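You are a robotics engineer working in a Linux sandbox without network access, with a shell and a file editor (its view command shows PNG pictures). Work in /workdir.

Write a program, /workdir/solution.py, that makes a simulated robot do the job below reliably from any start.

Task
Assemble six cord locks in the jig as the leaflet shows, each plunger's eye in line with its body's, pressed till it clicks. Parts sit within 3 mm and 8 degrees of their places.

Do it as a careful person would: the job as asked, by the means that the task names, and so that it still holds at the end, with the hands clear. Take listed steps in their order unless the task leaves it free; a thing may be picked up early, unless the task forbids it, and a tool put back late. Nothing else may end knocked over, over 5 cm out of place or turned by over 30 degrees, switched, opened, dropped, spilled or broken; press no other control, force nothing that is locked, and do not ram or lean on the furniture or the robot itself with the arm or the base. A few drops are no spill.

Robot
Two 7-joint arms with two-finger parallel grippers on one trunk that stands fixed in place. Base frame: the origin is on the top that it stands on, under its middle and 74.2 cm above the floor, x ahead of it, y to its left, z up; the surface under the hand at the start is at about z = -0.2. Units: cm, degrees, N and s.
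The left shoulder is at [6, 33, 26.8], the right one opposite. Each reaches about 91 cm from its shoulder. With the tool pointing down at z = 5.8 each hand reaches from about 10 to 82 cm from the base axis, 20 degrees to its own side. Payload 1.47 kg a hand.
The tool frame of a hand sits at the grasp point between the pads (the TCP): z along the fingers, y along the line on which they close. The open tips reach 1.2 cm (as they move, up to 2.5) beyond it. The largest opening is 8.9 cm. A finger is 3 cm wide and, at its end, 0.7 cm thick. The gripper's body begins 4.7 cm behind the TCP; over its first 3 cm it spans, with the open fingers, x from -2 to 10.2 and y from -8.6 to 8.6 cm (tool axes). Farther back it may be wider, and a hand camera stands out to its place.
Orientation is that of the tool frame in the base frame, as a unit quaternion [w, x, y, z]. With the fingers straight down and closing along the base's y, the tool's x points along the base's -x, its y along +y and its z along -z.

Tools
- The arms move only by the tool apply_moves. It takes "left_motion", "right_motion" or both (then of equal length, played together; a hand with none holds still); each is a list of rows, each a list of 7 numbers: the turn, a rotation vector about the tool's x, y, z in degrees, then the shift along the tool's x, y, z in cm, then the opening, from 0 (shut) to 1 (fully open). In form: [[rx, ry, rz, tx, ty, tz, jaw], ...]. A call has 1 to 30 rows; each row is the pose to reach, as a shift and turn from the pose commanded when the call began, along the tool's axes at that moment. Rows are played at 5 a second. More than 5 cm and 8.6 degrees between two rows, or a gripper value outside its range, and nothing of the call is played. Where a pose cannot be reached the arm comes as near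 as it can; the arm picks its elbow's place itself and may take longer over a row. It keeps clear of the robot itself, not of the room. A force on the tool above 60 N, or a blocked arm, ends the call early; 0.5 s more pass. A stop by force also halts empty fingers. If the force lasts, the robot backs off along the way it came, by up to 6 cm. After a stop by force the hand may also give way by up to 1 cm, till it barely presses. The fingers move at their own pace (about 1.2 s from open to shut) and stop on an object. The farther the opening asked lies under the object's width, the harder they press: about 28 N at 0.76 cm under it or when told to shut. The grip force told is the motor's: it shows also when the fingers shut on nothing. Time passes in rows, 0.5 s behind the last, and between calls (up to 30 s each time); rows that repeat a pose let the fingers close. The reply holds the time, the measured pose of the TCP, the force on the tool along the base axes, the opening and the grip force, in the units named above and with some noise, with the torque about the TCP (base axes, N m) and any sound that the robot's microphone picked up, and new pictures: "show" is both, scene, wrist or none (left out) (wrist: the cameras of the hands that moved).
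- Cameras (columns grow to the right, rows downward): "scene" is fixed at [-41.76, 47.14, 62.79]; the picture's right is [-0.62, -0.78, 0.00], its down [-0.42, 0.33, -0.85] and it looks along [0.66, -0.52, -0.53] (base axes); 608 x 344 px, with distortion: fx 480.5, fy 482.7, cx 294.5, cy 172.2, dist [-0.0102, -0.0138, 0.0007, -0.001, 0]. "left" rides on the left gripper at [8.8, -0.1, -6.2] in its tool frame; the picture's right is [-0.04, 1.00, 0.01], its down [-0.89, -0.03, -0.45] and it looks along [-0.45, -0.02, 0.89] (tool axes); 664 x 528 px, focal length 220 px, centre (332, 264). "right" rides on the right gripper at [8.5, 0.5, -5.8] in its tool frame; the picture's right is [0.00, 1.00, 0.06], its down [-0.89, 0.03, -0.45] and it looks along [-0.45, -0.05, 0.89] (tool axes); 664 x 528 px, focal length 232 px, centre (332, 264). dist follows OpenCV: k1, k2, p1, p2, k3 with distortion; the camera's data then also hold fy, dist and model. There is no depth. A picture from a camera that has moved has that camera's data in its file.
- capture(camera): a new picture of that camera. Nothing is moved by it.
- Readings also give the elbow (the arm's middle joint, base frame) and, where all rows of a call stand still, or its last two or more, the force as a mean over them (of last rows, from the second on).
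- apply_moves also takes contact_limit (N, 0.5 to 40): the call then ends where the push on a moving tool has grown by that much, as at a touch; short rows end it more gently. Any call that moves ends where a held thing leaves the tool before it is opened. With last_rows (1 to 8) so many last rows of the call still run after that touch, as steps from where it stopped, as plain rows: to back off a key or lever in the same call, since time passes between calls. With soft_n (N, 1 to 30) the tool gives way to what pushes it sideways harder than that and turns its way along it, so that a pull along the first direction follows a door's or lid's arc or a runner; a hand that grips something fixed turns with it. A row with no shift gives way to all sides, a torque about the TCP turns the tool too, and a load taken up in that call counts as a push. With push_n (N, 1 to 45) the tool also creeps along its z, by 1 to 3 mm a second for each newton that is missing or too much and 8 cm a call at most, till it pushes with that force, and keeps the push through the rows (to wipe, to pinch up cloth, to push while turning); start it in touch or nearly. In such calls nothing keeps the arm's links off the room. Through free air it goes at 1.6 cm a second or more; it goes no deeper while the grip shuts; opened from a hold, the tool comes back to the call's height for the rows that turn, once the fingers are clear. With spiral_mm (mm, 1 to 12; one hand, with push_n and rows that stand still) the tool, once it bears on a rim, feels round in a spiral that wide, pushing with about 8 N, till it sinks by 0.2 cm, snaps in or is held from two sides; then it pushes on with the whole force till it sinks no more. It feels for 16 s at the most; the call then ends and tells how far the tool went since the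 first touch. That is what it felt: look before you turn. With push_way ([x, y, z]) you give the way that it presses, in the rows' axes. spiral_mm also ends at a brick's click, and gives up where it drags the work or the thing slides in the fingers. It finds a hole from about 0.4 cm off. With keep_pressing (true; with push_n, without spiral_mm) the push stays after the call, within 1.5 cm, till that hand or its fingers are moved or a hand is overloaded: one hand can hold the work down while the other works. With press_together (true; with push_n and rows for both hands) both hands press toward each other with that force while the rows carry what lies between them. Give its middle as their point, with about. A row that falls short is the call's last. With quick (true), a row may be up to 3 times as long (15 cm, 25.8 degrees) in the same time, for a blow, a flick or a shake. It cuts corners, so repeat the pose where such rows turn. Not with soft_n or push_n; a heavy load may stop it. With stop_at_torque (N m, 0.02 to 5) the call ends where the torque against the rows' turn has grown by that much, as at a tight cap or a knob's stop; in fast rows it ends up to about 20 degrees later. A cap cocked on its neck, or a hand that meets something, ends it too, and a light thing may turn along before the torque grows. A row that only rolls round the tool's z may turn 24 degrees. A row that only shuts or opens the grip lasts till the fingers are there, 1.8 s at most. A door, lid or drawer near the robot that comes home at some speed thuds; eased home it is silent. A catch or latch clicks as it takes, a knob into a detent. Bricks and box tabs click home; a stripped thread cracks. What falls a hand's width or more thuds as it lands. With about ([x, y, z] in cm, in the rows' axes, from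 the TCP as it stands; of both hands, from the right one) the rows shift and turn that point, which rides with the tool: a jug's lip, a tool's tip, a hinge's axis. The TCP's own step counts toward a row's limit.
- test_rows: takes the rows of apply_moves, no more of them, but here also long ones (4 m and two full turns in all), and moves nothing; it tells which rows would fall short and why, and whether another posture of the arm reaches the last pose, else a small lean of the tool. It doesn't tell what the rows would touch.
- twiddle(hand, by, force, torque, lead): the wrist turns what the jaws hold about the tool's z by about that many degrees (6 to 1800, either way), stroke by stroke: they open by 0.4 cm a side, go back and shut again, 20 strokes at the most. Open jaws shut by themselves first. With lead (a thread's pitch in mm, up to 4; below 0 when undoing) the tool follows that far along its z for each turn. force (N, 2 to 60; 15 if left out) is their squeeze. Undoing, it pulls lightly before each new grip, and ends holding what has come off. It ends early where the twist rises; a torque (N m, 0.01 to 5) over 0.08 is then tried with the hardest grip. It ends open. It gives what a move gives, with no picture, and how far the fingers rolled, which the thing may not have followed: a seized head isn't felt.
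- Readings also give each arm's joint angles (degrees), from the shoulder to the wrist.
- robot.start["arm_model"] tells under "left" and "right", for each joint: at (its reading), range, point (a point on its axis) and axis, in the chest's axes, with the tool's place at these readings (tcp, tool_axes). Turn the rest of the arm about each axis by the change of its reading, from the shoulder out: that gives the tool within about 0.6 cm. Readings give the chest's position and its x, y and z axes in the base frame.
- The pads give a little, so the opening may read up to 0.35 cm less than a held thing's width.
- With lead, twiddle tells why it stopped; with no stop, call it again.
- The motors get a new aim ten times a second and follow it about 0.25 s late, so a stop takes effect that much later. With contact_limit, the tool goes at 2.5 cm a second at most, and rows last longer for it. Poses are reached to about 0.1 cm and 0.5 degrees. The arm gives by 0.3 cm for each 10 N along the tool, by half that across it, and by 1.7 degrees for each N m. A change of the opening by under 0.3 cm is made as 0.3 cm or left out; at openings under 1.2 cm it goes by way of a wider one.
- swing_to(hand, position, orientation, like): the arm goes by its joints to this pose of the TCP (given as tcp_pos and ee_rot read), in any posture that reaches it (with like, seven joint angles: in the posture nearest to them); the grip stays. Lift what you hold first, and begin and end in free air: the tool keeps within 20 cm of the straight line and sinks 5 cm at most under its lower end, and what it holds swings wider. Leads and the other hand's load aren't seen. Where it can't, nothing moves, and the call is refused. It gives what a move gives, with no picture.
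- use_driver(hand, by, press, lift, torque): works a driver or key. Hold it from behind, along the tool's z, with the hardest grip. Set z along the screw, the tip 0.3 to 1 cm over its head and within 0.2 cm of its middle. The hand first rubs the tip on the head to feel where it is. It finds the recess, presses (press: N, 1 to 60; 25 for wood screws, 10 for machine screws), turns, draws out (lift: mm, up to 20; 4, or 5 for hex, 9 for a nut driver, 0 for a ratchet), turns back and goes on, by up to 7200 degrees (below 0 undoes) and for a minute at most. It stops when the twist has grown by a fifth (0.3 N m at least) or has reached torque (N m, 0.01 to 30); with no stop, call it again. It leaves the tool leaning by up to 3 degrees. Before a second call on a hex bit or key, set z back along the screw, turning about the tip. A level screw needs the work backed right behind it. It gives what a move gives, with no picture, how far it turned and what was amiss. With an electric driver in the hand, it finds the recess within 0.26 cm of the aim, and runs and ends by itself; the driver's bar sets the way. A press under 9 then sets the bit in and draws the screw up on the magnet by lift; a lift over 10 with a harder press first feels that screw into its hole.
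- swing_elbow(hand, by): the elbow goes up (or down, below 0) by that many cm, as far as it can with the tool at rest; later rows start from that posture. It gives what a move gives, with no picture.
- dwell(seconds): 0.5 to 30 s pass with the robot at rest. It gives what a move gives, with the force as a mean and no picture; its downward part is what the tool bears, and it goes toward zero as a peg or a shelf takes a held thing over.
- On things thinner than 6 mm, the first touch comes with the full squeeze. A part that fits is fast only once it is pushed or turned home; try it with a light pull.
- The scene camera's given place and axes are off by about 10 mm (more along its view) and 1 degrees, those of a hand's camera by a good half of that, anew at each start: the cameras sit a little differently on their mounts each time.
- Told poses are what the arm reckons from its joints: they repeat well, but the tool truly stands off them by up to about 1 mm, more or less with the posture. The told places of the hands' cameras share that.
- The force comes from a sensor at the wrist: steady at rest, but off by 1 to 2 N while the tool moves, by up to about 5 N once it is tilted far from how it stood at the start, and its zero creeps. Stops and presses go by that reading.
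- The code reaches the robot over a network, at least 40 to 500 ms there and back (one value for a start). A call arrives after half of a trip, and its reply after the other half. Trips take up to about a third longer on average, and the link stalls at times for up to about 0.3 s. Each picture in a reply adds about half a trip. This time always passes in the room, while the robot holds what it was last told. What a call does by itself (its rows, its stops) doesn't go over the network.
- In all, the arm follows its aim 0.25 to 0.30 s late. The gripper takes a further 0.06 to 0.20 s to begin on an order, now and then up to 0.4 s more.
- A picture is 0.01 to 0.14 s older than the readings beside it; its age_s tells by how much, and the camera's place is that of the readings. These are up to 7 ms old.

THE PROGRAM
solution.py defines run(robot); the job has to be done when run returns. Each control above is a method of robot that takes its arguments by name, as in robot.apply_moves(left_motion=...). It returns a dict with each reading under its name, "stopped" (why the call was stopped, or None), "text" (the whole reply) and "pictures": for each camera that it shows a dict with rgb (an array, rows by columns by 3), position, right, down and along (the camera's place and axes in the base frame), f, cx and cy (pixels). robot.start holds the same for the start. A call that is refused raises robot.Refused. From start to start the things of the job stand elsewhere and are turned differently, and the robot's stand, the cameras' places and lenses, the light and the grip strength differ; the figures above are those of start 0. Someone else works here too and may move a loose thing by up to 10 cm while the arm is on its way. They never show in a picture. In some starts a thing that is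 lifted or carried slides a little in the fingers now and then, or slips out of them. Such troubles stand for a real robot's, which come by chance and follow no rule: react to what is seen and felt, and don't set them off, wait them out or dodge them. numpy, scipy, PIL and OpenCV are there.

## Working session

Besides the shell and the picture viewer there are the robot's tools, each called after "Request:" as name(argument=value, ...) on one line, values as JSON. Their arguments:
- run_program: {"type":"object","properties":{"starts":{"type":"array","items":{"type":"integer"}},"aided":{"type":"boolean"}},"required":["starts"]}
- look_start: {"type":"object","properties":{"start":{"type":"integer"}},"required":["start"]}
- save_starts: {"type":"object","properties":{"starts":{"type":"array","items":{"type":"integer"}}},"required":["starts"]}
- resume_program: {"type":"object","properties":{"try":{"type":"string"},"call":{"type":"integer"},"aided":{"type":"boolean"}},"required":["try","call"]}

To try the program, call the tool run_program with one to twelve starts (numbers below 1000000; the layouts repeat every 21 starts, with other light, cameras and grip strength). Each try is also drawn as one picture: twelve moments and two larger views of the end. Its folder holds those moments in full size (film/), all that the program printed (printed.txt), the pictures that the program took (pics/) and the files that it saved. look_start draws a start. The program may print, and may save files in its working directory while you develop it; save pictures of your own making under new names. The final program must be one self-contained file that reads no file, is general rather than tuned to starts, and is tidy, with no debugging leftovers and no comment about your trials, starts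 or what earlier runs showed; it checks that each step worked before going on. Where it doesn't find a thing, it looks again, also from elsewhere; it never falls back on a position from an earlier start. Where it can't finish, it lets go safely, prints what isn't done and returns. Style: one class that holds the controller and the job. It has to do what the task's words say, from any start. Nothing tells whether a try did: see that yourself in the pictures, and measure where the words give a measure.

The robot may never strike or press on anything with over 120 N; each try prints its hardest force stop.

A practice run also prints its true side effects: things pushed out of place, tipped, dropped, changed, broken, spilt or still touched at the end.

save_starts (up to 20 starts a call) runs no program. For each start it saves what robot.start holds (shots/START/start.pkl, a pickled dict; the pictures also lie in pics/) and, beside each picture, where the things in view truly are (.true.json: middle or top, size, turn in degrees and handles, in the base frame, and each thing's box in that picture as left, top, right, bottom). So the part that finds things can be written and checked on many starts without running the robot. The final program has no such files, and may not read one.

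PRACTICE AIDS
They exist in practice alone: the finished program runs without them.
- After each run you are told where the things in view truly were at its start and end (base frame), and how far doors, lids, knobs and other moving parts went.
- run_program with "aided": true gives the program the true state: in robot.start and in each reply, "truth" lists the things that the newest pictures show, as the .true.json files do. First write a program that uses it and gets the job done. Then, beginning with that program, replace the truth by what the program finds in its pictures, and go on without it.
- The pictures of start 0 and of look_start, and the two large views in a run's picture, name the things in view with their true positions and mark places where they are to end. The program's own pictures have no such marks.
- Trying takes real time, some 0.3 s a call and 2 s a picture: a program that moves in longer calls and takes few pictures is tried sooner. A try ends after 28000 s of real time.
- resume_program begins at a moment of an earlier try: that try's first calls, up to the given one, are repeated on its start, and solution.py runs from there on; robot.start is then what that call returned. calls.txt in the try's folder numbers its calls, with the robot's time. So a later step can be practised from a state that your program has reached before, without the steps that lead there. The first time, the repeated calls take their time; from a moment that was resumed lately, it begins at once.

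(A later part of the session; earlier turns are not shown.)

View /tmp/v1.png

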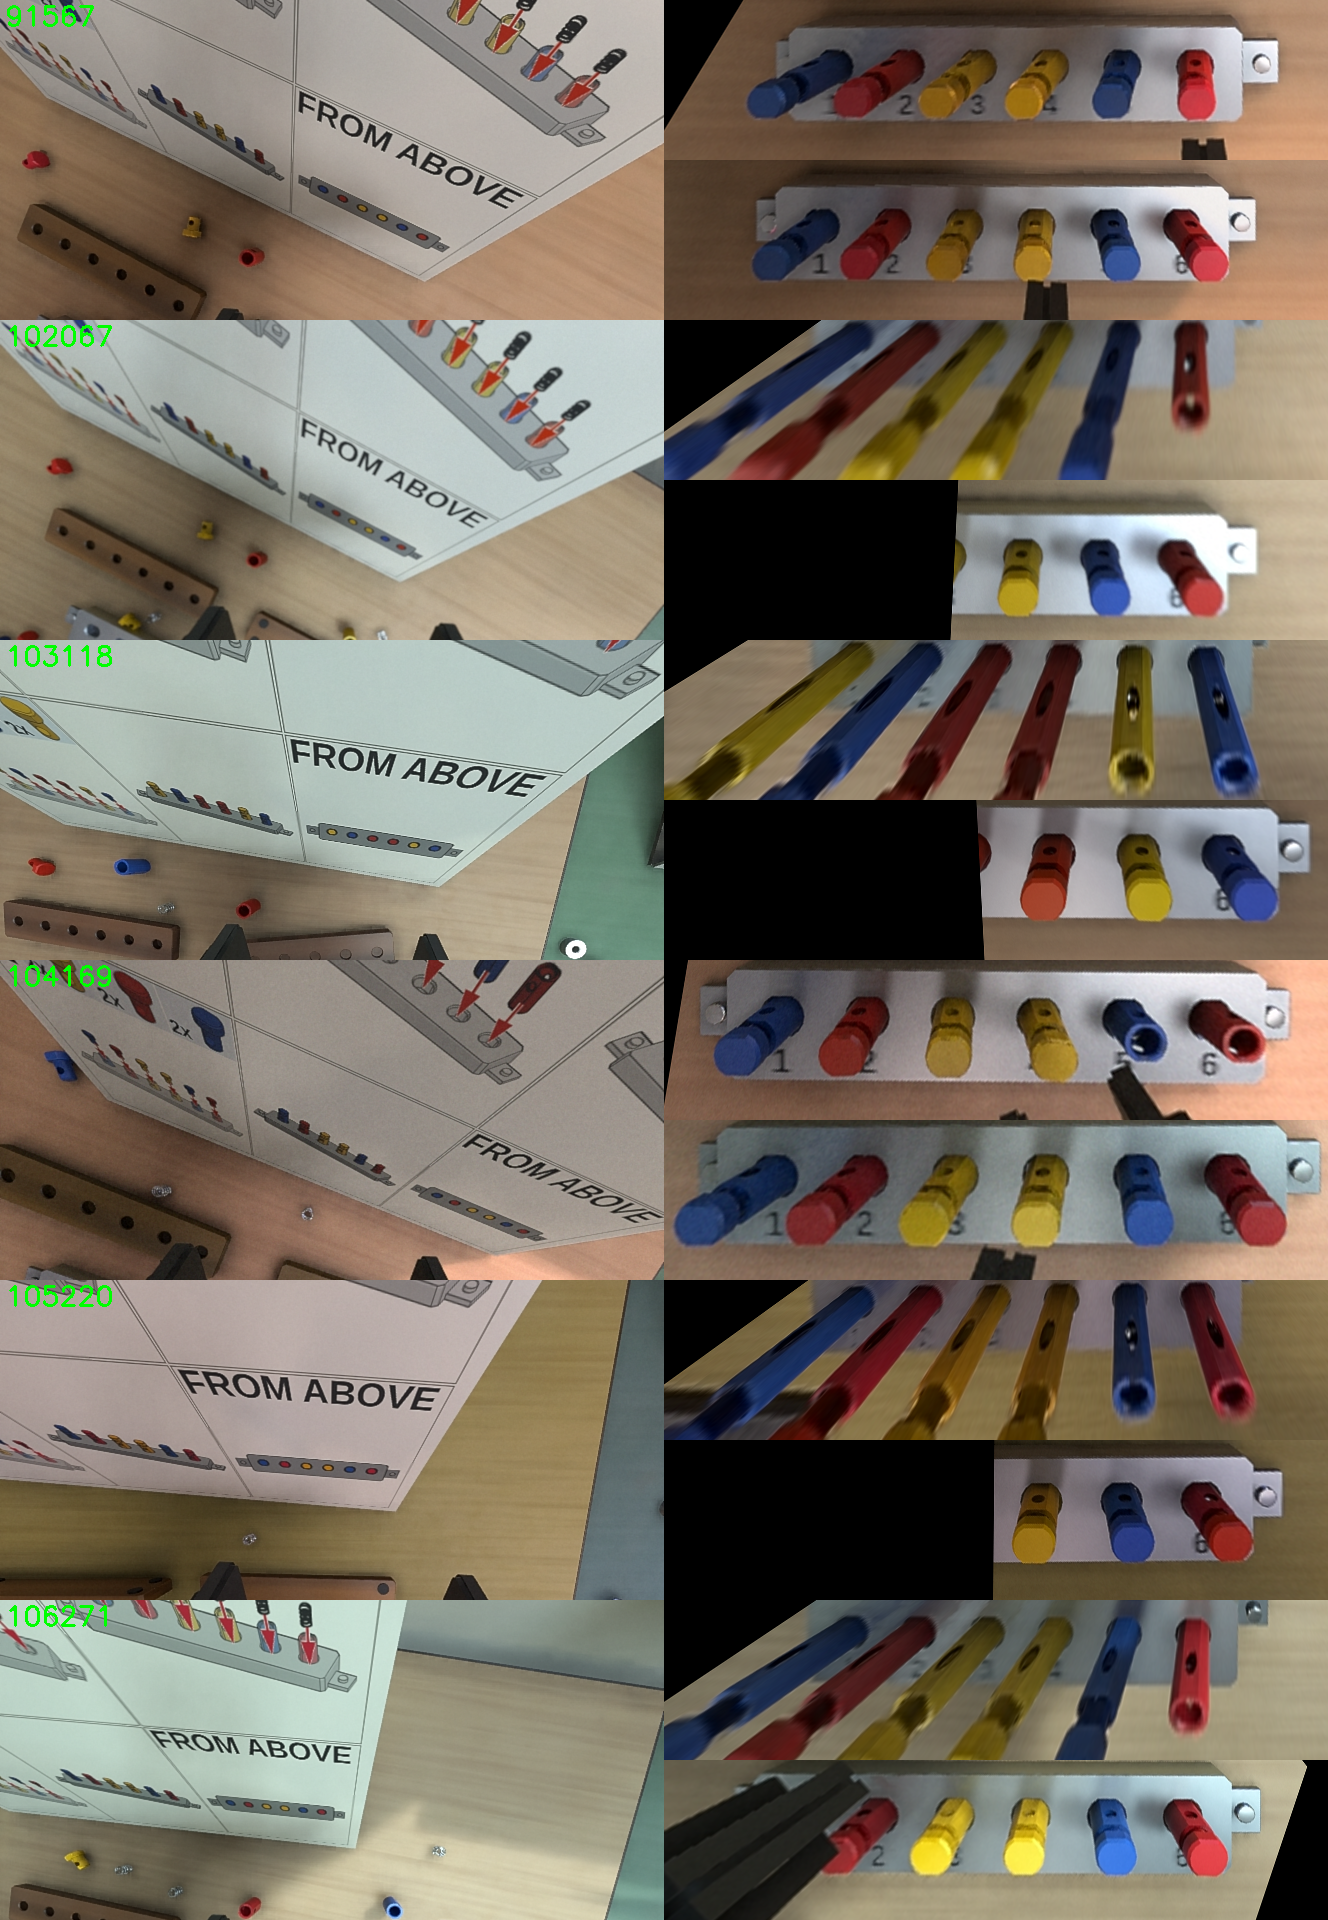

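View /tmp/v2.png

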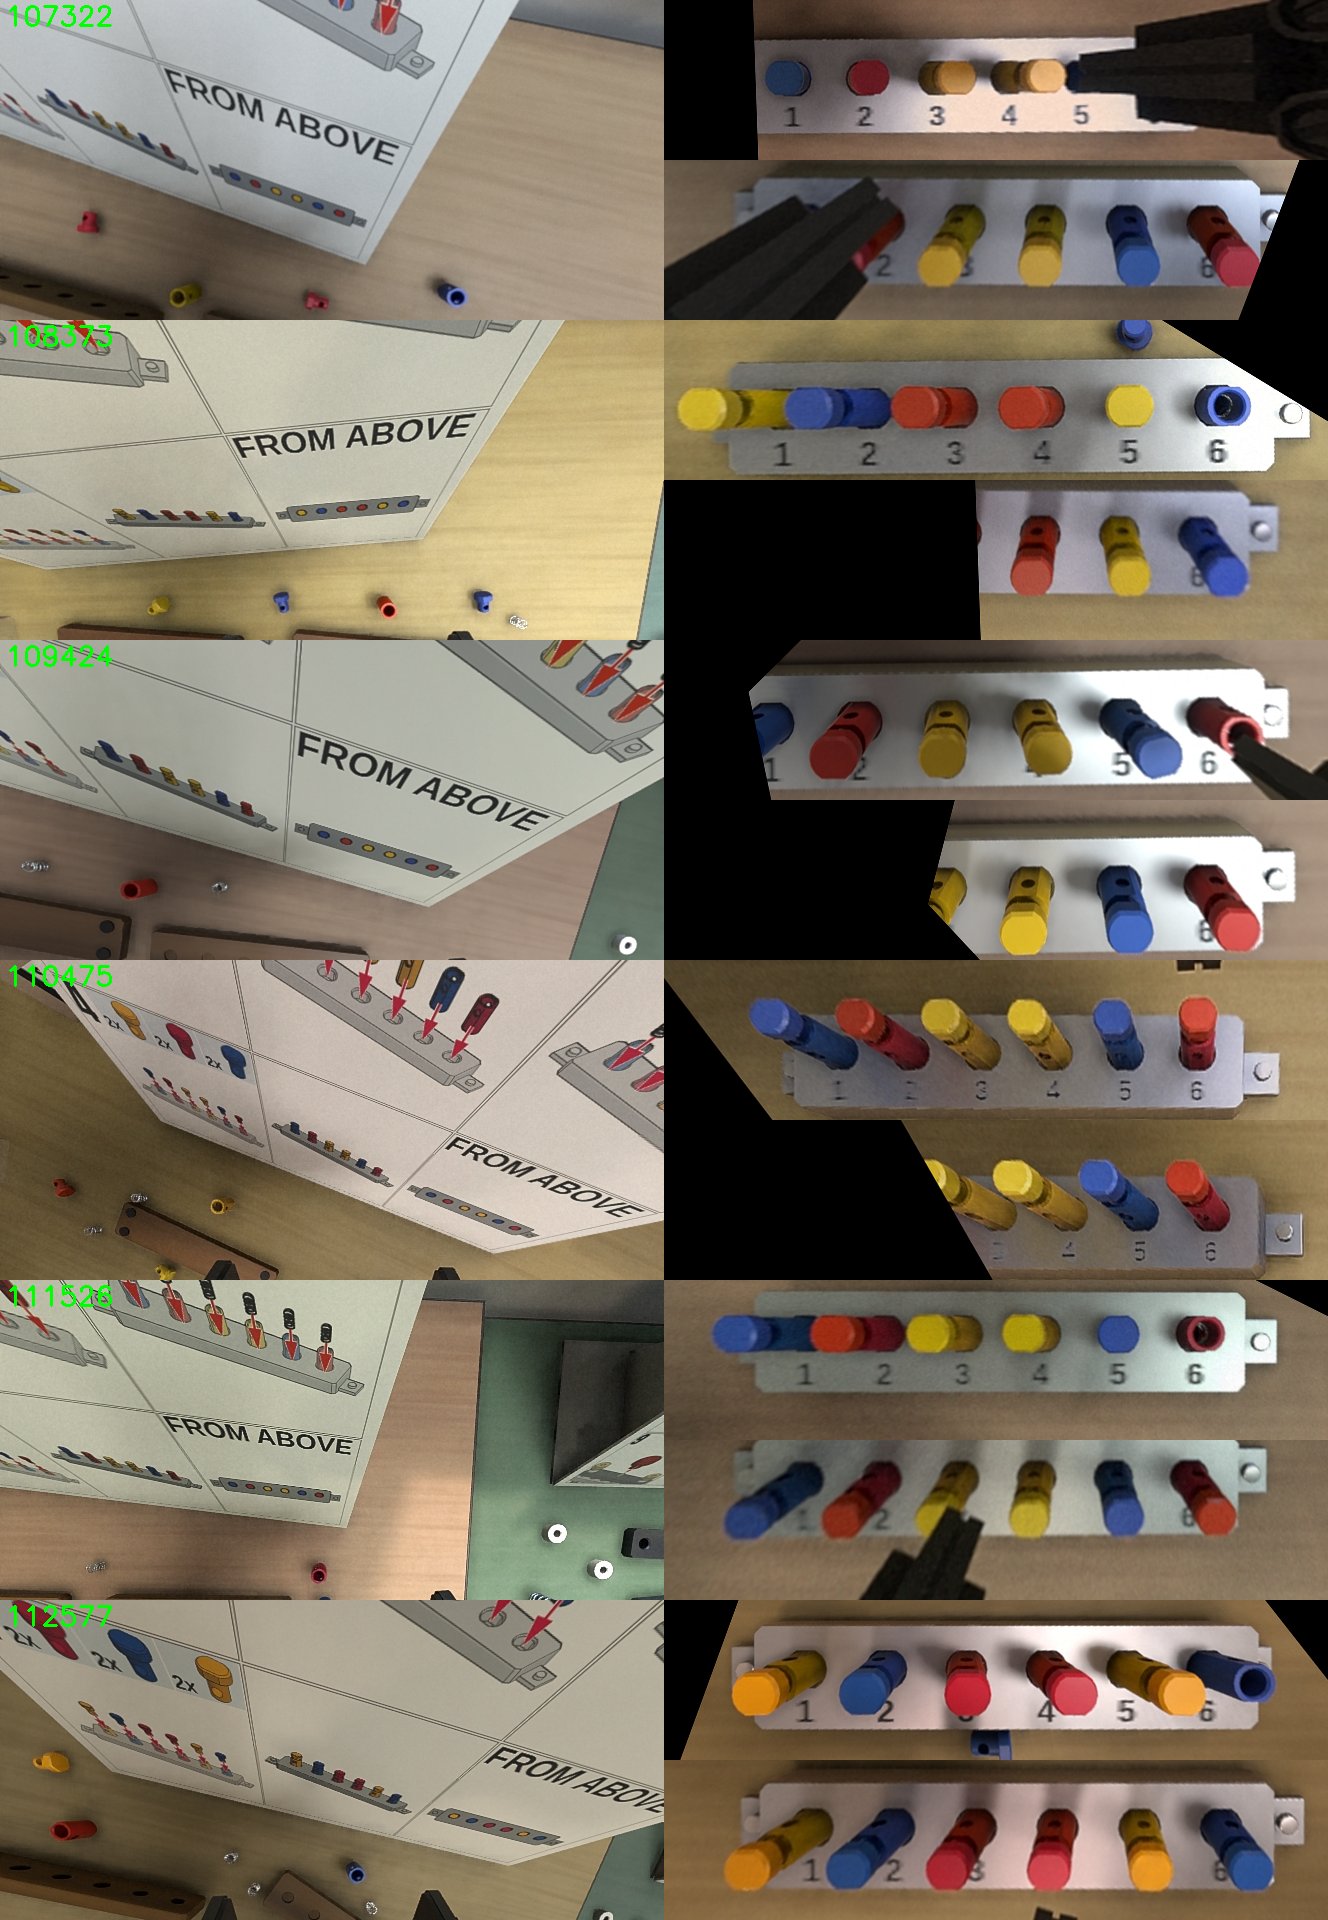

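Request:
run_program(starts=[113628,114679,115730,116781,117832,118883,119934,120985,122036,123087])

```text
start 113628: the program ran to its end; ended at 1717 s after 742 calls; force stops 0; side effects: none; picture: runs/061_start113628/film.png
truly, at the start (base frame, cm): cord lock body middle [18.8, 2.6, 0.8], turned -180.0 degrees; small spring middle [30.2, 1.0, 0.2], turned -55.0 degrees; cord lock body middle [38.5, -25.0, 0.8], turned 85.0 degrees; small spring middle [29.5, -17.0, 0.2], turned 27.0 degrees; cord lock body middle [40.9, -13.3, 0.8], turned -85.0 degrees; cord lock body middle [35.1, -0.8, 0.8], turned -35.0 degrees; cord lock body middle [19.1, -24.7, 0.8], turned 160.0 degrees; small spring middle [22.4, -9.4, 0.2], turned 144.0 degrees; cord lock body middle [18.7, -35.1, 0.8], turned -168.0 degrees; small spring middle [36.1, -30.8, 0.2], turned 162.0 degrees; loose plunger middle [31.2, 6.1, 0.2], turned -154.0 degrees; loose plunger middle [16.7, -14.9, 0.2], turned 97.0 degrees; loose plunger middle [42.7, 3.9, 0.2], turned 32.0 degrees; loose plunger middle [15.4, 8.9, 0.2], turned 59.0 degrees; loose plunger middle [43.0, -10.2, 0.2], turned -32.0 degrees; loose plunger middle [31.6, 13.8, 0.2], turned -84.0 degrees
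truly, at the end (base frame, cm): cord lock body middle [25.6, 13.1, 1.4], turned 90.0 degrees; cord lock body middle [25.6, 9.5, 1.4], turned -91.0 degrees; cord lock body middle [25.5, 2.3, 1.4], turned 89.0 degrees; cord lock body middle [25.6, 5.9, 1.4], turned -91.0 degrees; cord lock body middle [25.5, -1.4, 1.4], turned 89.0 degrees; loose plunger middle [25.5, -1.4, 2.6], turned -91.0 degrees; loose plunger middle [25.6, 9.5, 2.6], turned 90.0 degrees; loose plunger middle [25.5, 2.3, 2.6], turned -87.0 degrees; loose plunger middle [25.6, 5.9, 2.6], turned -87.0 degrees; loose plunger middle [25.6, 13.1, 2.6], turned -88.0 degrees; loose plunger middle [25.4, -4.9, 2.6], turned -90.0 degrees
Done: the blue cord lock in nest 1.
Done: the red cord lock in nest 2.
Done: the yellow cord lock in nest 3.
Done: the yellow cord lock in nest 4.
Done: the blue cord lock in nest 5.
Done: the red cord lock in nest 6.

start 114679: the program ran to its end; ended at 1728 s after 697 calls; force stops 0; side effects: none; picture: runs/061_start114679/film.png
truly, at the start (base frame, cm): cord lock body middle [26.9, -11.7, 1.1], turned 99.0 degrees; small spring middle [30.7, 29.6, 0.5], turned -56.0 degrees; cord lock body middle [31.9, 17.5, 1.1], turned 10.0 degrees; small spring middle [19.9, 1.6, 0.5], turned -62.0 degrees; cord lock body middle [18.2, 9.3, 1.1], turned 45.0 degrees; small spring middle [30.5, -9.1, 0.5], turned -20.0 degrees; cord lock body middle [12.5, -3.0, 1.1], turned -153.0 degrees; small spring middle [35.9, 7.3, 0.5], turned 70.0 degrees; cord lock body middle [36.1, -31.9, 1.1], turned 96.0 degrees; small spring middle [39.6, -22.4, 0.5], turned -141.0 degrees; cord lock body middle [25.1, 5.5, 1.1], turned 108.0 degrees; small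 spring middle [45.6, 1.4, 0.5], turned -28.0 degrees; loose plunger middle [36.0, -27.1, 0.5], turned -62.0 degrees; loose plunger middle [34.0, -11.2, 0.5], turned -169.0 degrees; loose plunger middle [34.5, -1.2, 0.5], turned 28.0 degrees; loose plunger middle [44.4, 23.9, 0.5], turned -65.0 degrees
truly, at the end (base frame, cm): cord lock body middle [27.4, 19.0, 1.8], turned -83.0 degrees; cord lock body middle [27.9, 15.0, 1.8], turned -82.0 degrees; cord lock body middle [28.5, 10.9, 1.8], turned -82.0 degrees; cord lock body middle [29.1, 6.9, 1.8], turned -83.0 degrees; cord lock body middle [29.6, 2.9, 1.8], turned 98.0 degrees; cord lock body middle [30.1, -1.2, 1.8], turned -82.0 degrees; loose plunger middle [27.4, 19.0, 3.2], turned 97.0 degrees; loose plunger middle [30.1, -1.2, 3.2], turned -82.0 degrees; loose plunger middle [29.1, 6.9, 3.2], turned -84.0 degrees; loose plunger middle [28.5, 10.9, 3.2], turned 97.0 degrees; loose plunger middle [29.6, 2.9, 3.2], turned -82.0 degrees; loose plunger middle [27.9, 15.0, 3.2], turned -83.0 degrees
Mishap: the fingers did not close on the spring
Done: the blue cord lock in nest 1.
Done: the red cord lock in nest 2.
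Done: the yellow cord lock in nest 3.
Done: the yellow cord lock in nest 4.
Done: the blue cord lock in nest 5.
Done: the red cord lock in nest 6.

start 115730: the program ran to its end; ended at 1728 s after 782 calls; force stops 0; side effects: none; picture: runs/061_start115730/film.png
truly, at the start (base frame, cm): cord lock body middle [20.1, 10.1, 0.9], turned -64.0 degrees; small spring middle [28.0, -7.5, 0.3], turned 74.0 degrees; cord lock body middle [9.5, 1.1, 0.9], turned -74.0 degrees; small spring middle [30.4, 4.9, 0.3], turned -49.0 degrees; cord lock body middle [18.8, -3.9, 0.9], turned -82.0 degrees; small spring middle [30.1, 1.1, 0.3], turned 113.0 degrees; cord lock body middle [28.3, -27.1, 0.9], turned -2.0 degrees; small spring middle [39.9, -28.5, 0.3], turned -177.0 degrees; cord lock body middle [15.8, -16.4, 0.9], turned 126.0 degrees; small spring middle [41.2, 19.4, 0.3], turned 125.0 degrees; cord lock body middle [25.8, -10.4, 0.9], turned -18.0 degrees; small spring middle [24.8, -7.7, 0.3], turned 30.0 degrees; loose plunger middle [24.9, -23.3, 0.3], turned -176.0 degrees; loose plunger middle [39.6, 15.8, 0.3], turned -133.0 degrees; loose plunger middle [38.2, 31.8, 0.3], turned 47.0 degrees; loose plunger middle [51.3, 30.1, 0.3], turned -37.0 degrees
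truly, at the end (base frame, cm): loose plunger middle [25.4, 3.7, 2.6], turned -94.0 degrees; loose plunger middle [26.0, 14.3, 2.6], turned -94.0 degrees; loose plunger middle [25.9, 10.7, 2.6], turned -95.0 degrees; loose plunger middle [25.6, 7.2, 2.6], turned -93.0 degrees; loose plunger middle [26.2, 17.8, 2.6], turned -95.0 degrees; loose plunger middle [25.2, 0.2, 2.6], turned -93.0 degrees
Mishap: the part slipped out of the fingers
Done: the blue cord lock in nest 1.
Done: the red cord lock in nest 2.
Done: the yellow cord lock in nest 3.
Done: the yellow cord lock in nest 4.
Done: the blue cord lock in nest 5.
Done: the red cord lock in nest 6.

start 116781: the program ran to its end; ended at 2129 s after 952 calls; force stops 0; side effects: none; picture: runs/061_start116781/film.png
truly, at the start (base frame, cm): cord lock body middle [34.3, -27.5, 1.1], turned -164.0 degrees; small spring middle [26.9, 27.7, 0.4], turned 83.0 degrees; cord lock body middle [16.0, 11.2, 1.1], turned 127.0 degrees; small spring middle [19.7, -2.4, 0.4], turned 29.0 degrees; cord lock body middle [8.3, -6.9, 1.1], turned -130.0 degrees; small spring middle [19.9, 8.2, 0.4], turned 125.0 degrees; cord lock body middle [2.6, 9.6, 1.1], turned 50.0 degrees; small spring middle [18.3, 12.7, 0.4], turned 54.0 degrees; cord lock body middle [44.3, -16.5, 1.1], turned 9.0 degrees; small spring middle [41.4, 13.8, 0.4], turned -4.0 degrees; cord lock body middle [26.2, -21.4, 1.1], turned 176.0 degrees; small spring middle [17.0, 4.5, 0.4], turned -68.0 degrees; loose plunger middle [30.2, -2.5, 0.4], turned 16.0 degrees; loose plunger middle [18.6, 31.4, 0.4], turned 150.0 degrees; loose plunger middle [12.4, 6.0, 0.4], turned 107.0 degrees; loose plunger middle [33.6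, 8.5, 0.4], turned 128.0 degrees
truly, at the end (base frame, cm): cord lock body middle [24.7, 6.5, 1.6], turned 95.0 degrees; cord lock body middle [25.0, 2.8, 1.6], turned -85.0 degrees; cord lock body middle [24.4, 10.1, 1.6], turned -85.0 degrees; cord lock body middle [24.1, 13.9, 1.6], turned -85.0 degrees; cord lock body middle [23.5, 21.4, 1.6], turned 95.0 degrees; cord lock body middle [23.8, 17.6, 1.6], turned 95.0 degrees; loose plunger middle [23.5, 21.4, 2.9], turned -85.0 degrees; loose plunger middle [23.8, 17.6, 2.9], turned 95.0 degrees; loose plunger middle [24.1, 13.9, 2.9], turned -85.0 degrees; loose plunger middle [24.4, 10.1, 2.9], turned -85.0 degrees; loose plunger middle [24.7, 6.5, 2.9], turned -85.0 degrees; loose plunger middle [25.0, 2.8, 2.9], turned -84.0 degrees
Mishap: the part slipped out of the fingers
Mishap: the body is not where it was
Mishap: the part slipped out of the fingers
Done: the blue cord lock in nest 1.
Done: the red cord lock in nest 2.
Done: the yellow cord lock in nest 3.
Done: the yellow cord lock in nest 4.
Done: the blue cord lock in nest 5.
Done: the red cord lock in nest 6.

start 117832: the program ran to its end; ended at 1787 s after 747 calls; force stops 0; side effects: none; picture: runs/061_start117832/film.png
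truly, at the start (base frame, cm): cord lock body middle [31.5, -35.1, 0.7], turned -123.0 degrees; small spring middle [25.0, -7.2, 0.0], turned 92.0 degrees; cord lock body middle [30.7, -15.4, 0.7], turned 104.0 degrees; cord lock body middle [49.0, -17.9, 0.7], turned 61.0 degrees; small spring middle [20.0, 1.5, 0.0], turned -144.0 degrees; cord lock body middle [50.7, -27.4, 0.7], turned -145.0 degrees; small spring middle [32.4, 4.2, 0.0], turned -171.0 degrees; cord lock body middle [23.4, 9.1, 0.7], turned -89.0 degrees; small spring middle [34.4, -5.0, 0.0], turned 135.0 degrees; cord lock body middle [13.9, -1.1, 0.7], turned -178.0 degrees; small spring middle [22.5, -21.0, 0.0], turned 67.0 degrees; loose plunger middle [45.5, 8.1, 0.0], turned -100.0 degrees; loose plunger middle [26.1, 21.2, 0.0], turned 168.0 degrees; loose plunger middle [20.8, -6.7, 0.0], turned 112.0 degrees; loose plunger middle [39.9, 25.4, 0.0], turned 134.0 degrees; loose plunger middle [26.7, 29.6, 0.0], turned -98.0 degrees
truly, at the end (base frame, cm): cord lock body middle [27.5, 11.1, 1.3], turned 99.0 degrees; cord lock body middle [30.3, -8.1, 1.3], turned -80.0 degrees; cord lock body middle [28.6, 3.4, 1.3], turned 99.0 degrees; cord lock body middle [29.2, -0.4, 1.3], turned -82.0 degrees; cord lock body middle [29.8, -4.3, 1.3], turned 98.0 degrees; loose plunger middle [27.5, 11.1, 2.6], turned 100.0 degrees; loose plunger middle [28.0, 7.2, 2.6], turned -81.0 degrees; loose plunger middle [28.6, 3.4, 2.6], turned -82.0 degrees; loose plunger middle [29.2, -0.4, 2.6], turned 98.0 degrees; loose plunger middle [29.8, -4.3, 2.6], turned 96.0 degrees; loose plunger middle [30.3, -8.1, 2.6], turned -79.0 degrees
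Mishap: the part slipped out of the fingers
Done: the blue cord lock in nest 1.
Done: the red cord lock in nest 2.
Done: the yellow cord lock in nest 3.
Done: the yellow cord lock in nest 4.
Done: the blue cord lock in nest 5.
Done: the red cord lock in nest 6.

start 118883: the program ran to its end; ended at 1685 s after 727 calls; force stops 0; side effects: none; picture: runs/061_start118883/film.png
truly, at the start (base frame, cm): cord lock body middle [49.7, -27.7, 0.5], turned 19.0 degrees; small spring middle [31.8, -27.5, -0.1], turned -163.0 degrees; cord lock body middle [21.2, -34.0, 0.5], turned -141.0 degrees; small spring middle [30.1, 23.3, -0.1], turned 115.0 degrees; cord lock body middle [9.4, -8.3, 0.5], turned -12.0 degrees; small spring middle [41.2, -38.0, -0.1], turned -84.0 degrees; cord lock body middle [15.3, -3.5, 0.5], turned -167.0 degrees; small spring middle [46.4, -36.8, -0.1], turned 36.0 degrees; cord lock body middle [36.9, -29.1, 0.5], turned -73.0 degrees; small spring middle [50.6, -18.2, -0.1], turned 175.0 degrees; loose plunger middle [45.2, -0.1, -0.1], turned 77.0 degrees; loose plunger middle [22.4, -8.6, -0.1], turned 166.0 degrees; loose plunger middle [33.7, 23.7, -0.1], turned -141.0 degrees; loose plunger middle [28.1, 16.2, -0.1], turned 94.0 degrees; loose plunger middle [37.3, -16.4, -0.1], turned -178.0 degrees; loose plunger middle [28.6, -24.5, -0.1], turned 166.0 degrees
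truly, at the end (base frame, cm): cord lock body middle [30.8, -5.0, 1.1], turned 98.0 degrees; cord lock body middle [31.3, -8.6, 1.1], turned 97.0 degrees; cord lock body middle [30.3, -1.3, 1.1], turned -82.0 degrees; cord lock body middle [29.7, 2.4, 1.1], turned 98.0 degrees; cord lock body middle [28.7, 9.7, 1.1], turned 98.0 degrees; cord lock body middle [29.2, 6.0, 1.1], turned -83.0 degrees; loose plunger middle [30.8, -5.0, 2.3], turned 97.0 degrees; loose plunger middle [29.2, 6.0, 2.3], turned -82.0 degrees; loose plunger middle [29.7, 2.4, 2.3], turned 97.0 degrees; loose plunger middle [30.3, -1.3, 2.3], turned 98.0 degrees; loose plunger middle [28.7, 9.7, 2.3], turned 99.0 degrees; loose plunger middle [31.3, -8.6, 2.3], turned -82.0 degrees
Mishap: the part slipped out of the fingers
Done: the blue cord lock in nest 1.
Done: the red cord lock in nest 2.
Done: the yellow cord lock in nest 3.
Done: the yellow cord lock in nest 4.
Done: the blue cord lock in nest 5.
Done: the red cord lock in nest 6.

start 119934: the program ran to its end; ended at 1637 s after 774 calls; force stops 0; side effects: none; picture: runs/061_start119934/film.png
truly, at the start (base frame, cm): cord lock body middle [30.6, -16.1, 0.8], turned 165.0 degrees; small spring middle [42.5, -1.1, 0.2], turned -139.0 degrees; cord lock body middle [31.0, -12.8, 0.8], turned 82.0 degrees; small spring middle [20.3, -15.5, 0.2], turned -71.0 degrees; cord lock body middle [31.8, -27.2, 0.8], turned -127.0 degrees; small spring middle [45.0, -15.0, 0.2], turned -5.0 degrees; cord lock body middle [25.8, -27.6, 0.8], turned 175.0 degrees; small spring middle [19.1, 2.3, 0.2], turned -162.0 degrees; cord lock body middle [14.1, 11.4, 0.8], turned 137.0 degrees; small spring middle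 [20.1, -21.6, 0.2], turned 7.0 degrees; cord lock body middle [25.4, -9.3, 0.8], turned -40.0 degrees; small spring middle [32.5, -32.1, 0.2], turned 45.0 degrees; loose plunger middle [43.7, 25.0, 0.2], turned -34.0 degrees; loose plunger middle [18.0, 10.4, 0.2], turned 67.0 degrees; loose plunger middle [23.7, 1.8, 0.2], turned -82.0 degrees; loose plunger middle [15.6, -2.1, 0.2], turned 68.0 degrees
truly, at the end (base frame, cm): cord lock body middle [27.6, 1.0, 1.4], turned 93.0 degrees; cord lock body middle [27.8, -2.6, 1.4], turned -87.0 degrees; cord lock body middle [27.2, 8.5, 1.4], turned -88.0 degrees; cord lock body middle [27.4, 4.8, 1.4], turned -86.0 degrees; cord lock body middle [26.9, 15.8, 1.4], turned 93.0 degrees; cord lock body middle [27.1, 12.1, 1.4], turned 93.0 degrees; loose plunger middle [27.6, 1.0, 2.6], turned -88.0 degrees; loose plunger middle [27.1, 12.1, 2.6], turned 93.0 degrees; loose plunger middle [27.4, 4.8, 2.6], turned -89.0 degrees; loose plunger middle [27.2, 8.5, 2.6], turned 93.0 degrees; loose plunger middle [26.9, 15.8, 2.6], turned 94.0 degrees; loose plunger middle [27.8, -2.6, 2.6], turned -85.0 degrees
Mishap: the part slipped out of the fingers
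Mishap: the part slipped out of the fingers
Done: the blue cord lock in nest 1.
Done: the red cord lock in nest 2.
Done: the yellow cord lock in nest 3.
Done: the yellow cord lock in nest 4.
Done: the blue cord lock in nest 5.
Done: the red cord lock in nest 6.

start 120985: the program ran to its end; ended at 1778 s after 790 calls; force stops 0; side effects: none; picture: runs/061_start120985/film.png
truly, at the start (base frame, cm): cord lock body middle [17.4, -50.7, 0.8], turned -41.0 degrees; small spring middle [24.7, -31.1, 0.2], turned -77.0 degrees; cord lock body middle [38.0, -47.6, 0.8], turned -109.0 degrees; small spring middle [47.7, -31.0, 0.2], turned -163.0 degrees; cord lock body middle [16.7, -31.5, 0.8], turned 54.0 degrees; cord lock body middle [25.8, -53.7, 0.8], turned -5.0 degrees; cord lock body middle [45.1, -56.8, 0.8], turned -118.0 degrees; small spring middle [35.7, -34.5, 0.2], turned 150.0 degrees; cord lock body middle [48.0, -48.9, 0.8], turned -125.0 degrees; loose plunger middle [35.3, -1.8, 0.2], turned -32.0 degrees; loose plunger middle [16.0, -26.3, 0.2], turned 29.0 degrees; loose plunger middle [24.4, -16.7, 0.2], turned -106.0 degrees; loose plunger middle [44.2, -11.9, 0.2], turned 79.0 degrees; loose plunger middle [16.1, -10.6, 0.2], turned 38.0 degrees; loose plunger middle [22.9, -51.4, 0.2], turned -160.0 degrees; plunger rack middle [38.9, -16.9, 1.6], turned -29.0 degrees
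truly, at the end (base frame, cm): cord lock body middle [31.1, -36.0, 1.3], turned 98.0 degrees; cord lock body middle [30.0, -28.9, 1.3], turned 99.0 degrees; cord lock body middle [29.5, -25.4, 1.3], turned 99.0 degrees; cord lock body middle [30.6, -32.4, 1.3], turned 98.0 degrees; cord lock body middle [29.0, -21.8, 1.3], turned -81.0 degrees; loose plunger middle [30.6, -32.4, 2.6], turned -80.0 degrees; loose plunger middle [31.1, -36.0, 2.6], turned -83.0 degrees; loose plunger middle [30.0, -28.9, 2.6], turned -82.0 degrees; loose plunger middle [29.5, -25.4, 2.6], turned -82.0 degrees; loose plunger middle [28.4, -18.2, 2.6], turned -81.0 degrees; loose plunger middle [29.0, -21.8, 2.6], turned -84.0 degrees
Mishap: the fingers did not get down to the body
Done: the blue cord lock in nest 1.
Done: the red cord lock in nest 2.
Done: the yellow cord lock in nest 3.
Done: the yellow cord lock in nest 4.
Done: the blue cord lock in nest 5.
Done: the red cord lock in nest 6.

start 122036: the program ran to its end; ended at 1587 s after 730 calls; force stops 0; side effects: none; picture: runs/061_start122036/film.png
truly, at the start (base frame, cm): cord lock body middle [32.5, -30.9, 1.1], turned 142.0 degrees; small spring middle [23.4, -16.4, 0.2], turned -134.0 degrees; cord lock body middle [16.1, -28.8, 1.1], turned 101.0 degrees; small spring middle [13.0, -13.5, 0.4], turned -152.0 degrees; cord lock body middle [32.3, -23.2, 1.1], turned -92.0 degrees; small spring middle [18.8, -13.4, 0.4], turned -59.0 degrees; small spring middle [31.3, -20.1, 0.4], turned 141.0 degrees; cord lock body middle [44.6, -32.3, 1.1], turned 82.0 degrees; small spring middle [13.3, -17.3, 0.4], turned 14.0 degrees; cord lock body middle [32.7, -5.1, 1.1], turned -150.0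 degrees; small spring middle [33.2, -11.6, 0.4], turned 77.0 degrees; loose plunger middle [31.2, 17.4, 0.4], turned -68.0 degrees; loose plunger middle [35.3, 25.0, 0.4], turned 84.0 degrees; loose plunger middle [19.9, 0.6, 0.4], turned 39.0 degrees; loose plunger middle [44.3, -17.4, 0.4], turned 180.0 degrees; loose plunger middle [21.3, -7.8, 0.4], turned 25.0 degrees
truly, at the end (base frame, cm): cord lock body middle [27.6, 6.5, 1.7], turned 92.0 degrees; cord lock body middle [28.1, -12.9, 1.7], turned -89.0 degrees; cord lock body middle [27.8, -1.2, 1.7], turned -89.0 degrees; cord lock body middle [27.9, -5.1, 1.7], turned -89.0 degrees; cord lock body middle [28.0, -9.0, 1.7], turned -89.0 degrees; cord lock body middle [27.7, 2.7, 1.7], turned 91.0 degrees; loose plunger middle [28.0, -9.0, 3.0], turned -88.0 degrees; loose plunger middle [27.7, 2.7, 3.0], turned -90.0 degrees; loose plunger middle [27.8, -1.2, 3.0], turned -89.0 degrees; loose plunger middle [27.9, -5.1, 3.0], turned -90.0 degrees; loose plunger middle [27.6, 6.5, 3.0], turned -89.0 degrees; loose plunger middle [28.1, -12.9, 3.0], turned -89.0 degrees
Mishap: the part slipped out of the fingers
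Mishap: the part slipped out of the fingers
Done: the yellow cord lock in nest 1.
Done: the blue cord lock in nest 2.
Done: the red cord lock in nest 3.
Done: the red cord lock in nest 4.
Done: the yellow cord lock in nest 5.
Done: the blue cord lock in nest 6.

start 123087: the program ran to its end; ended at 2035 s after 749 calls; force stops 0; side effects: none; picture: runs/061_start123087/film.png
truly, at the start (base frame, cm): cord lock body middle [36.4, -12.9, 0.5], turned 140.0 degrees; small spring middle [26.0, -7.1, -0.2], turned 56.0 degrees; cord lock body middle [36.2, -4.6, 0.5], turned 118.0 degrees; small spring middle [30.8, -22.8, -0.2], turned 92.0 degrees; cord lock body middle [12.2, 8.4, 0.5], turned 111.0 degrees; small spring middle [23.8, 3.8, -0.2], turned -86.0 degrees; cord lock body middle [29.2, -25.6, 0.5], turned 160.0 degrees; small spring middle [30.3, 10.2, -0.2], turned 41.0 degrees; cord lock body middle [32.1, -28.3, 0.5], turned -10.0 degrees; small spring middle [12.5, 3.4, -0.2], turned 4.0 degrees; loose plunger middle [26.8, 35.4, -0.1], turned -46.0 degrees; loose plunger middle [35.9, 6.0, -0.1], turned -150.0 degrees; loose plunger middle [30.7, 25.6, -0.1], turned -120.0 degrees; loose plunger middle [18.6, 22.4, -0.1], turned -159.0 degrees; loose plunger middle [9.3, -9.2, -0.1], turned 28.0 degrees; loose plunger middle [33.0, 13.9, -0.1], turned 45.0 degrees
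truly, at the end (base frame, cm): cord lock body middle [16.1, 16.6, 1.1], turned 103.0 degrees; cord lock body middle [16.9, 12.8, 1.1], turned 103.0 degrees; cord lock body middle [18.6, 5.0, 1.1], turned -78.0 degrees; cord lock body middle [17.8, 8.9, 1.1], turned 102.0 degrees; cord lock body middle [19.5, 1.2, 1.1], turned 102.0 degrees; cord lock body middle [20.3, -2.6, 1.1], turned -78.0 degrees; loose plunger middle [19.5, 1.2, 2.5], turned -77.0 degrees; loose plunger middle [20.3, -2.6, 2.5], turned -80.0 degrees; loose plunger middle [18.6, 5.0, 2.5], turned -75.0 degrees; loose plunger middle [17.8, 8.9, 2.5], turned 101.0 degrees; loose plunger middle [16.1, 16.6, 2.5], turned -79.0 degrees; loose plunger middle [16.9, 12.8, 2.5], turned -76.0 degrees
Mishap: the body is not where it was
Mishap: the part slipped out of the fingers
Done: the blue cord lock in nest 1.
Done: the red cord lock in nest 2.
Done: the yellow cord lock in nest 3.
Done: the yellow cord lock in nest 4.
Done: the blue cord lock in nest 5.
Done: the red cord lock in nest 6.
```

```bash
cd /workdir && cmp solution.py dev/final_v7.py && cmp solution.py runs/061_start123087/solution.py && python3 dev/verify.py 061 /tmp/v1.png 113628,25.6,13.1,25.4,-4.9 114679,27.4,19.0,30.1,-1.2 115730,26.2,17.8,25.2,0.2 116781,23.5,21.4,25.0,2.8 117832,27.5,11.1,30.3,-8.1 && python3 dev/verify.py 061 /tmp/v2.png 118883,28.7,9.7,31.3,-8.6 119934,26.9,15.8,27.8,-2.6 120985,28.4,-18.2,31.1,-36.0 122036,27.6,6.5,28.1,-12.9 123087,16.1,16.6,20.3,-2.6
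cat runs/06[01]_*/printed.txt | grep -v '^Done' | sort | uniq -c; cat runs/06[01]_*/printed.txt | grep -c '^Done'; grep -l slipped runs/06[01]_*/printed.txt | wc -l
grep -nE "truth|open\(|pickle|note\(|imwrite|imread|start [0-9]" solution.py; awk 'length>120' solution.py | wc -l; grep -c '^class ' solution.py
```

```text
      6 Mishap: the body is not where it was
      1 Mishap: the fingers did not close on the spring
      1 Mishap: the fingers did not get down to the body
     16 Mishap: the part slipped out of the fingers
      2 Mishap: the plunger is not where it was
      1 Mishap: the spring is not where it was
132
11
0
1
```

View /tmp/v1.png

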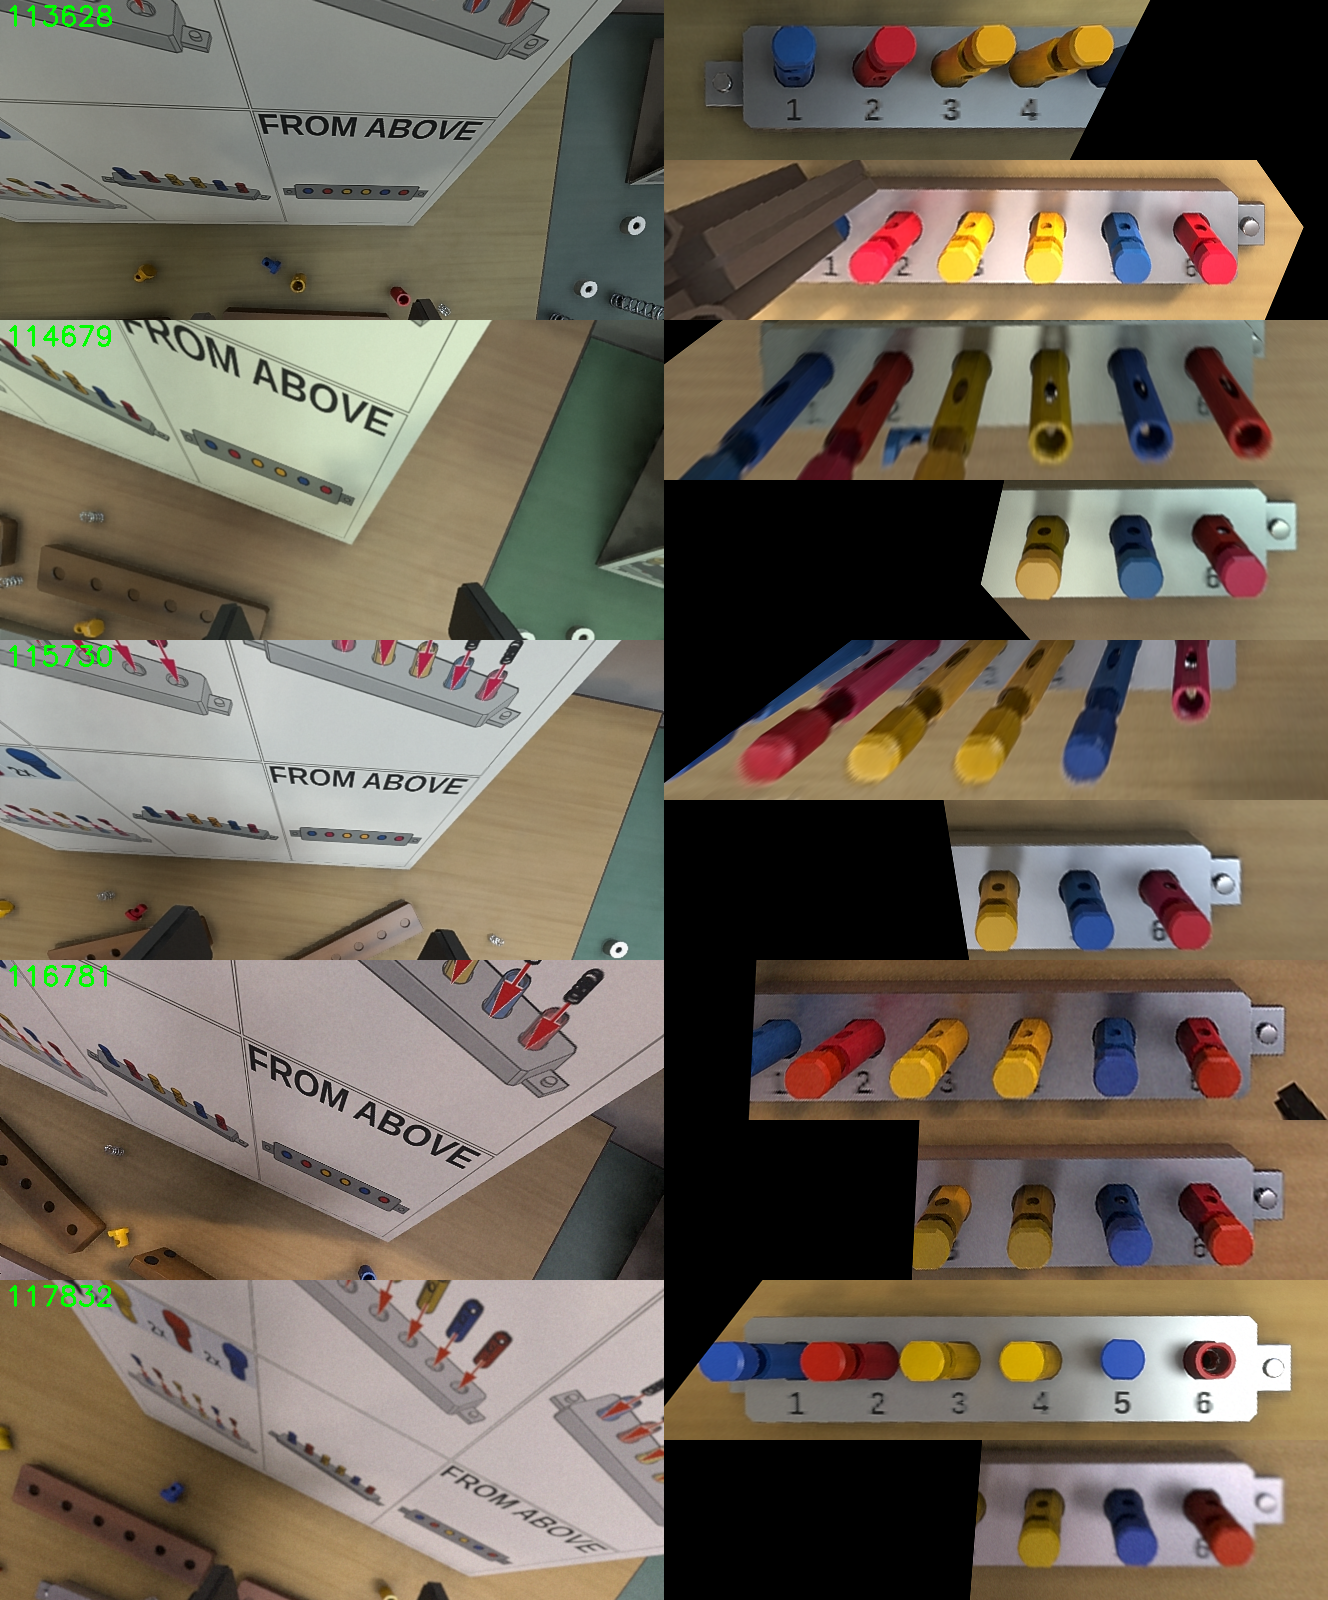

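View /tmp/v2.png

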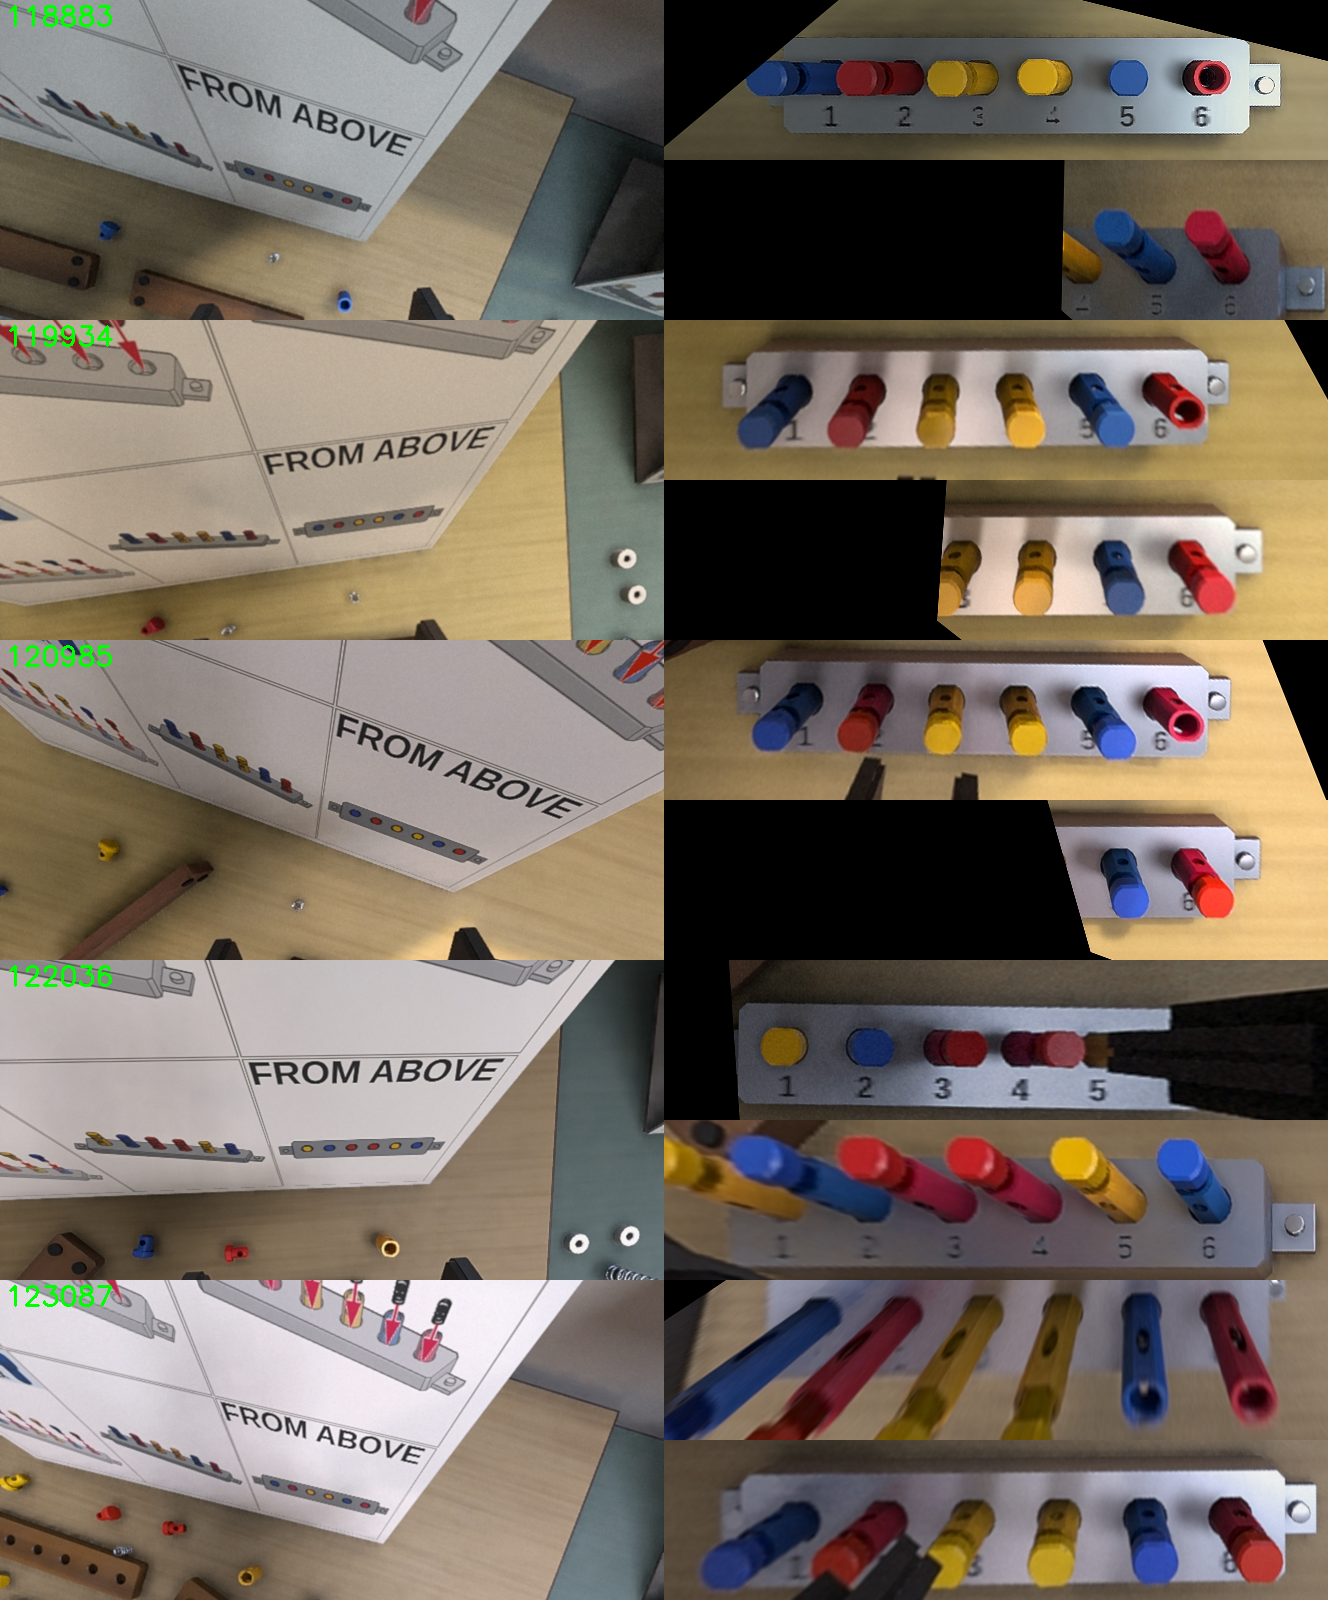

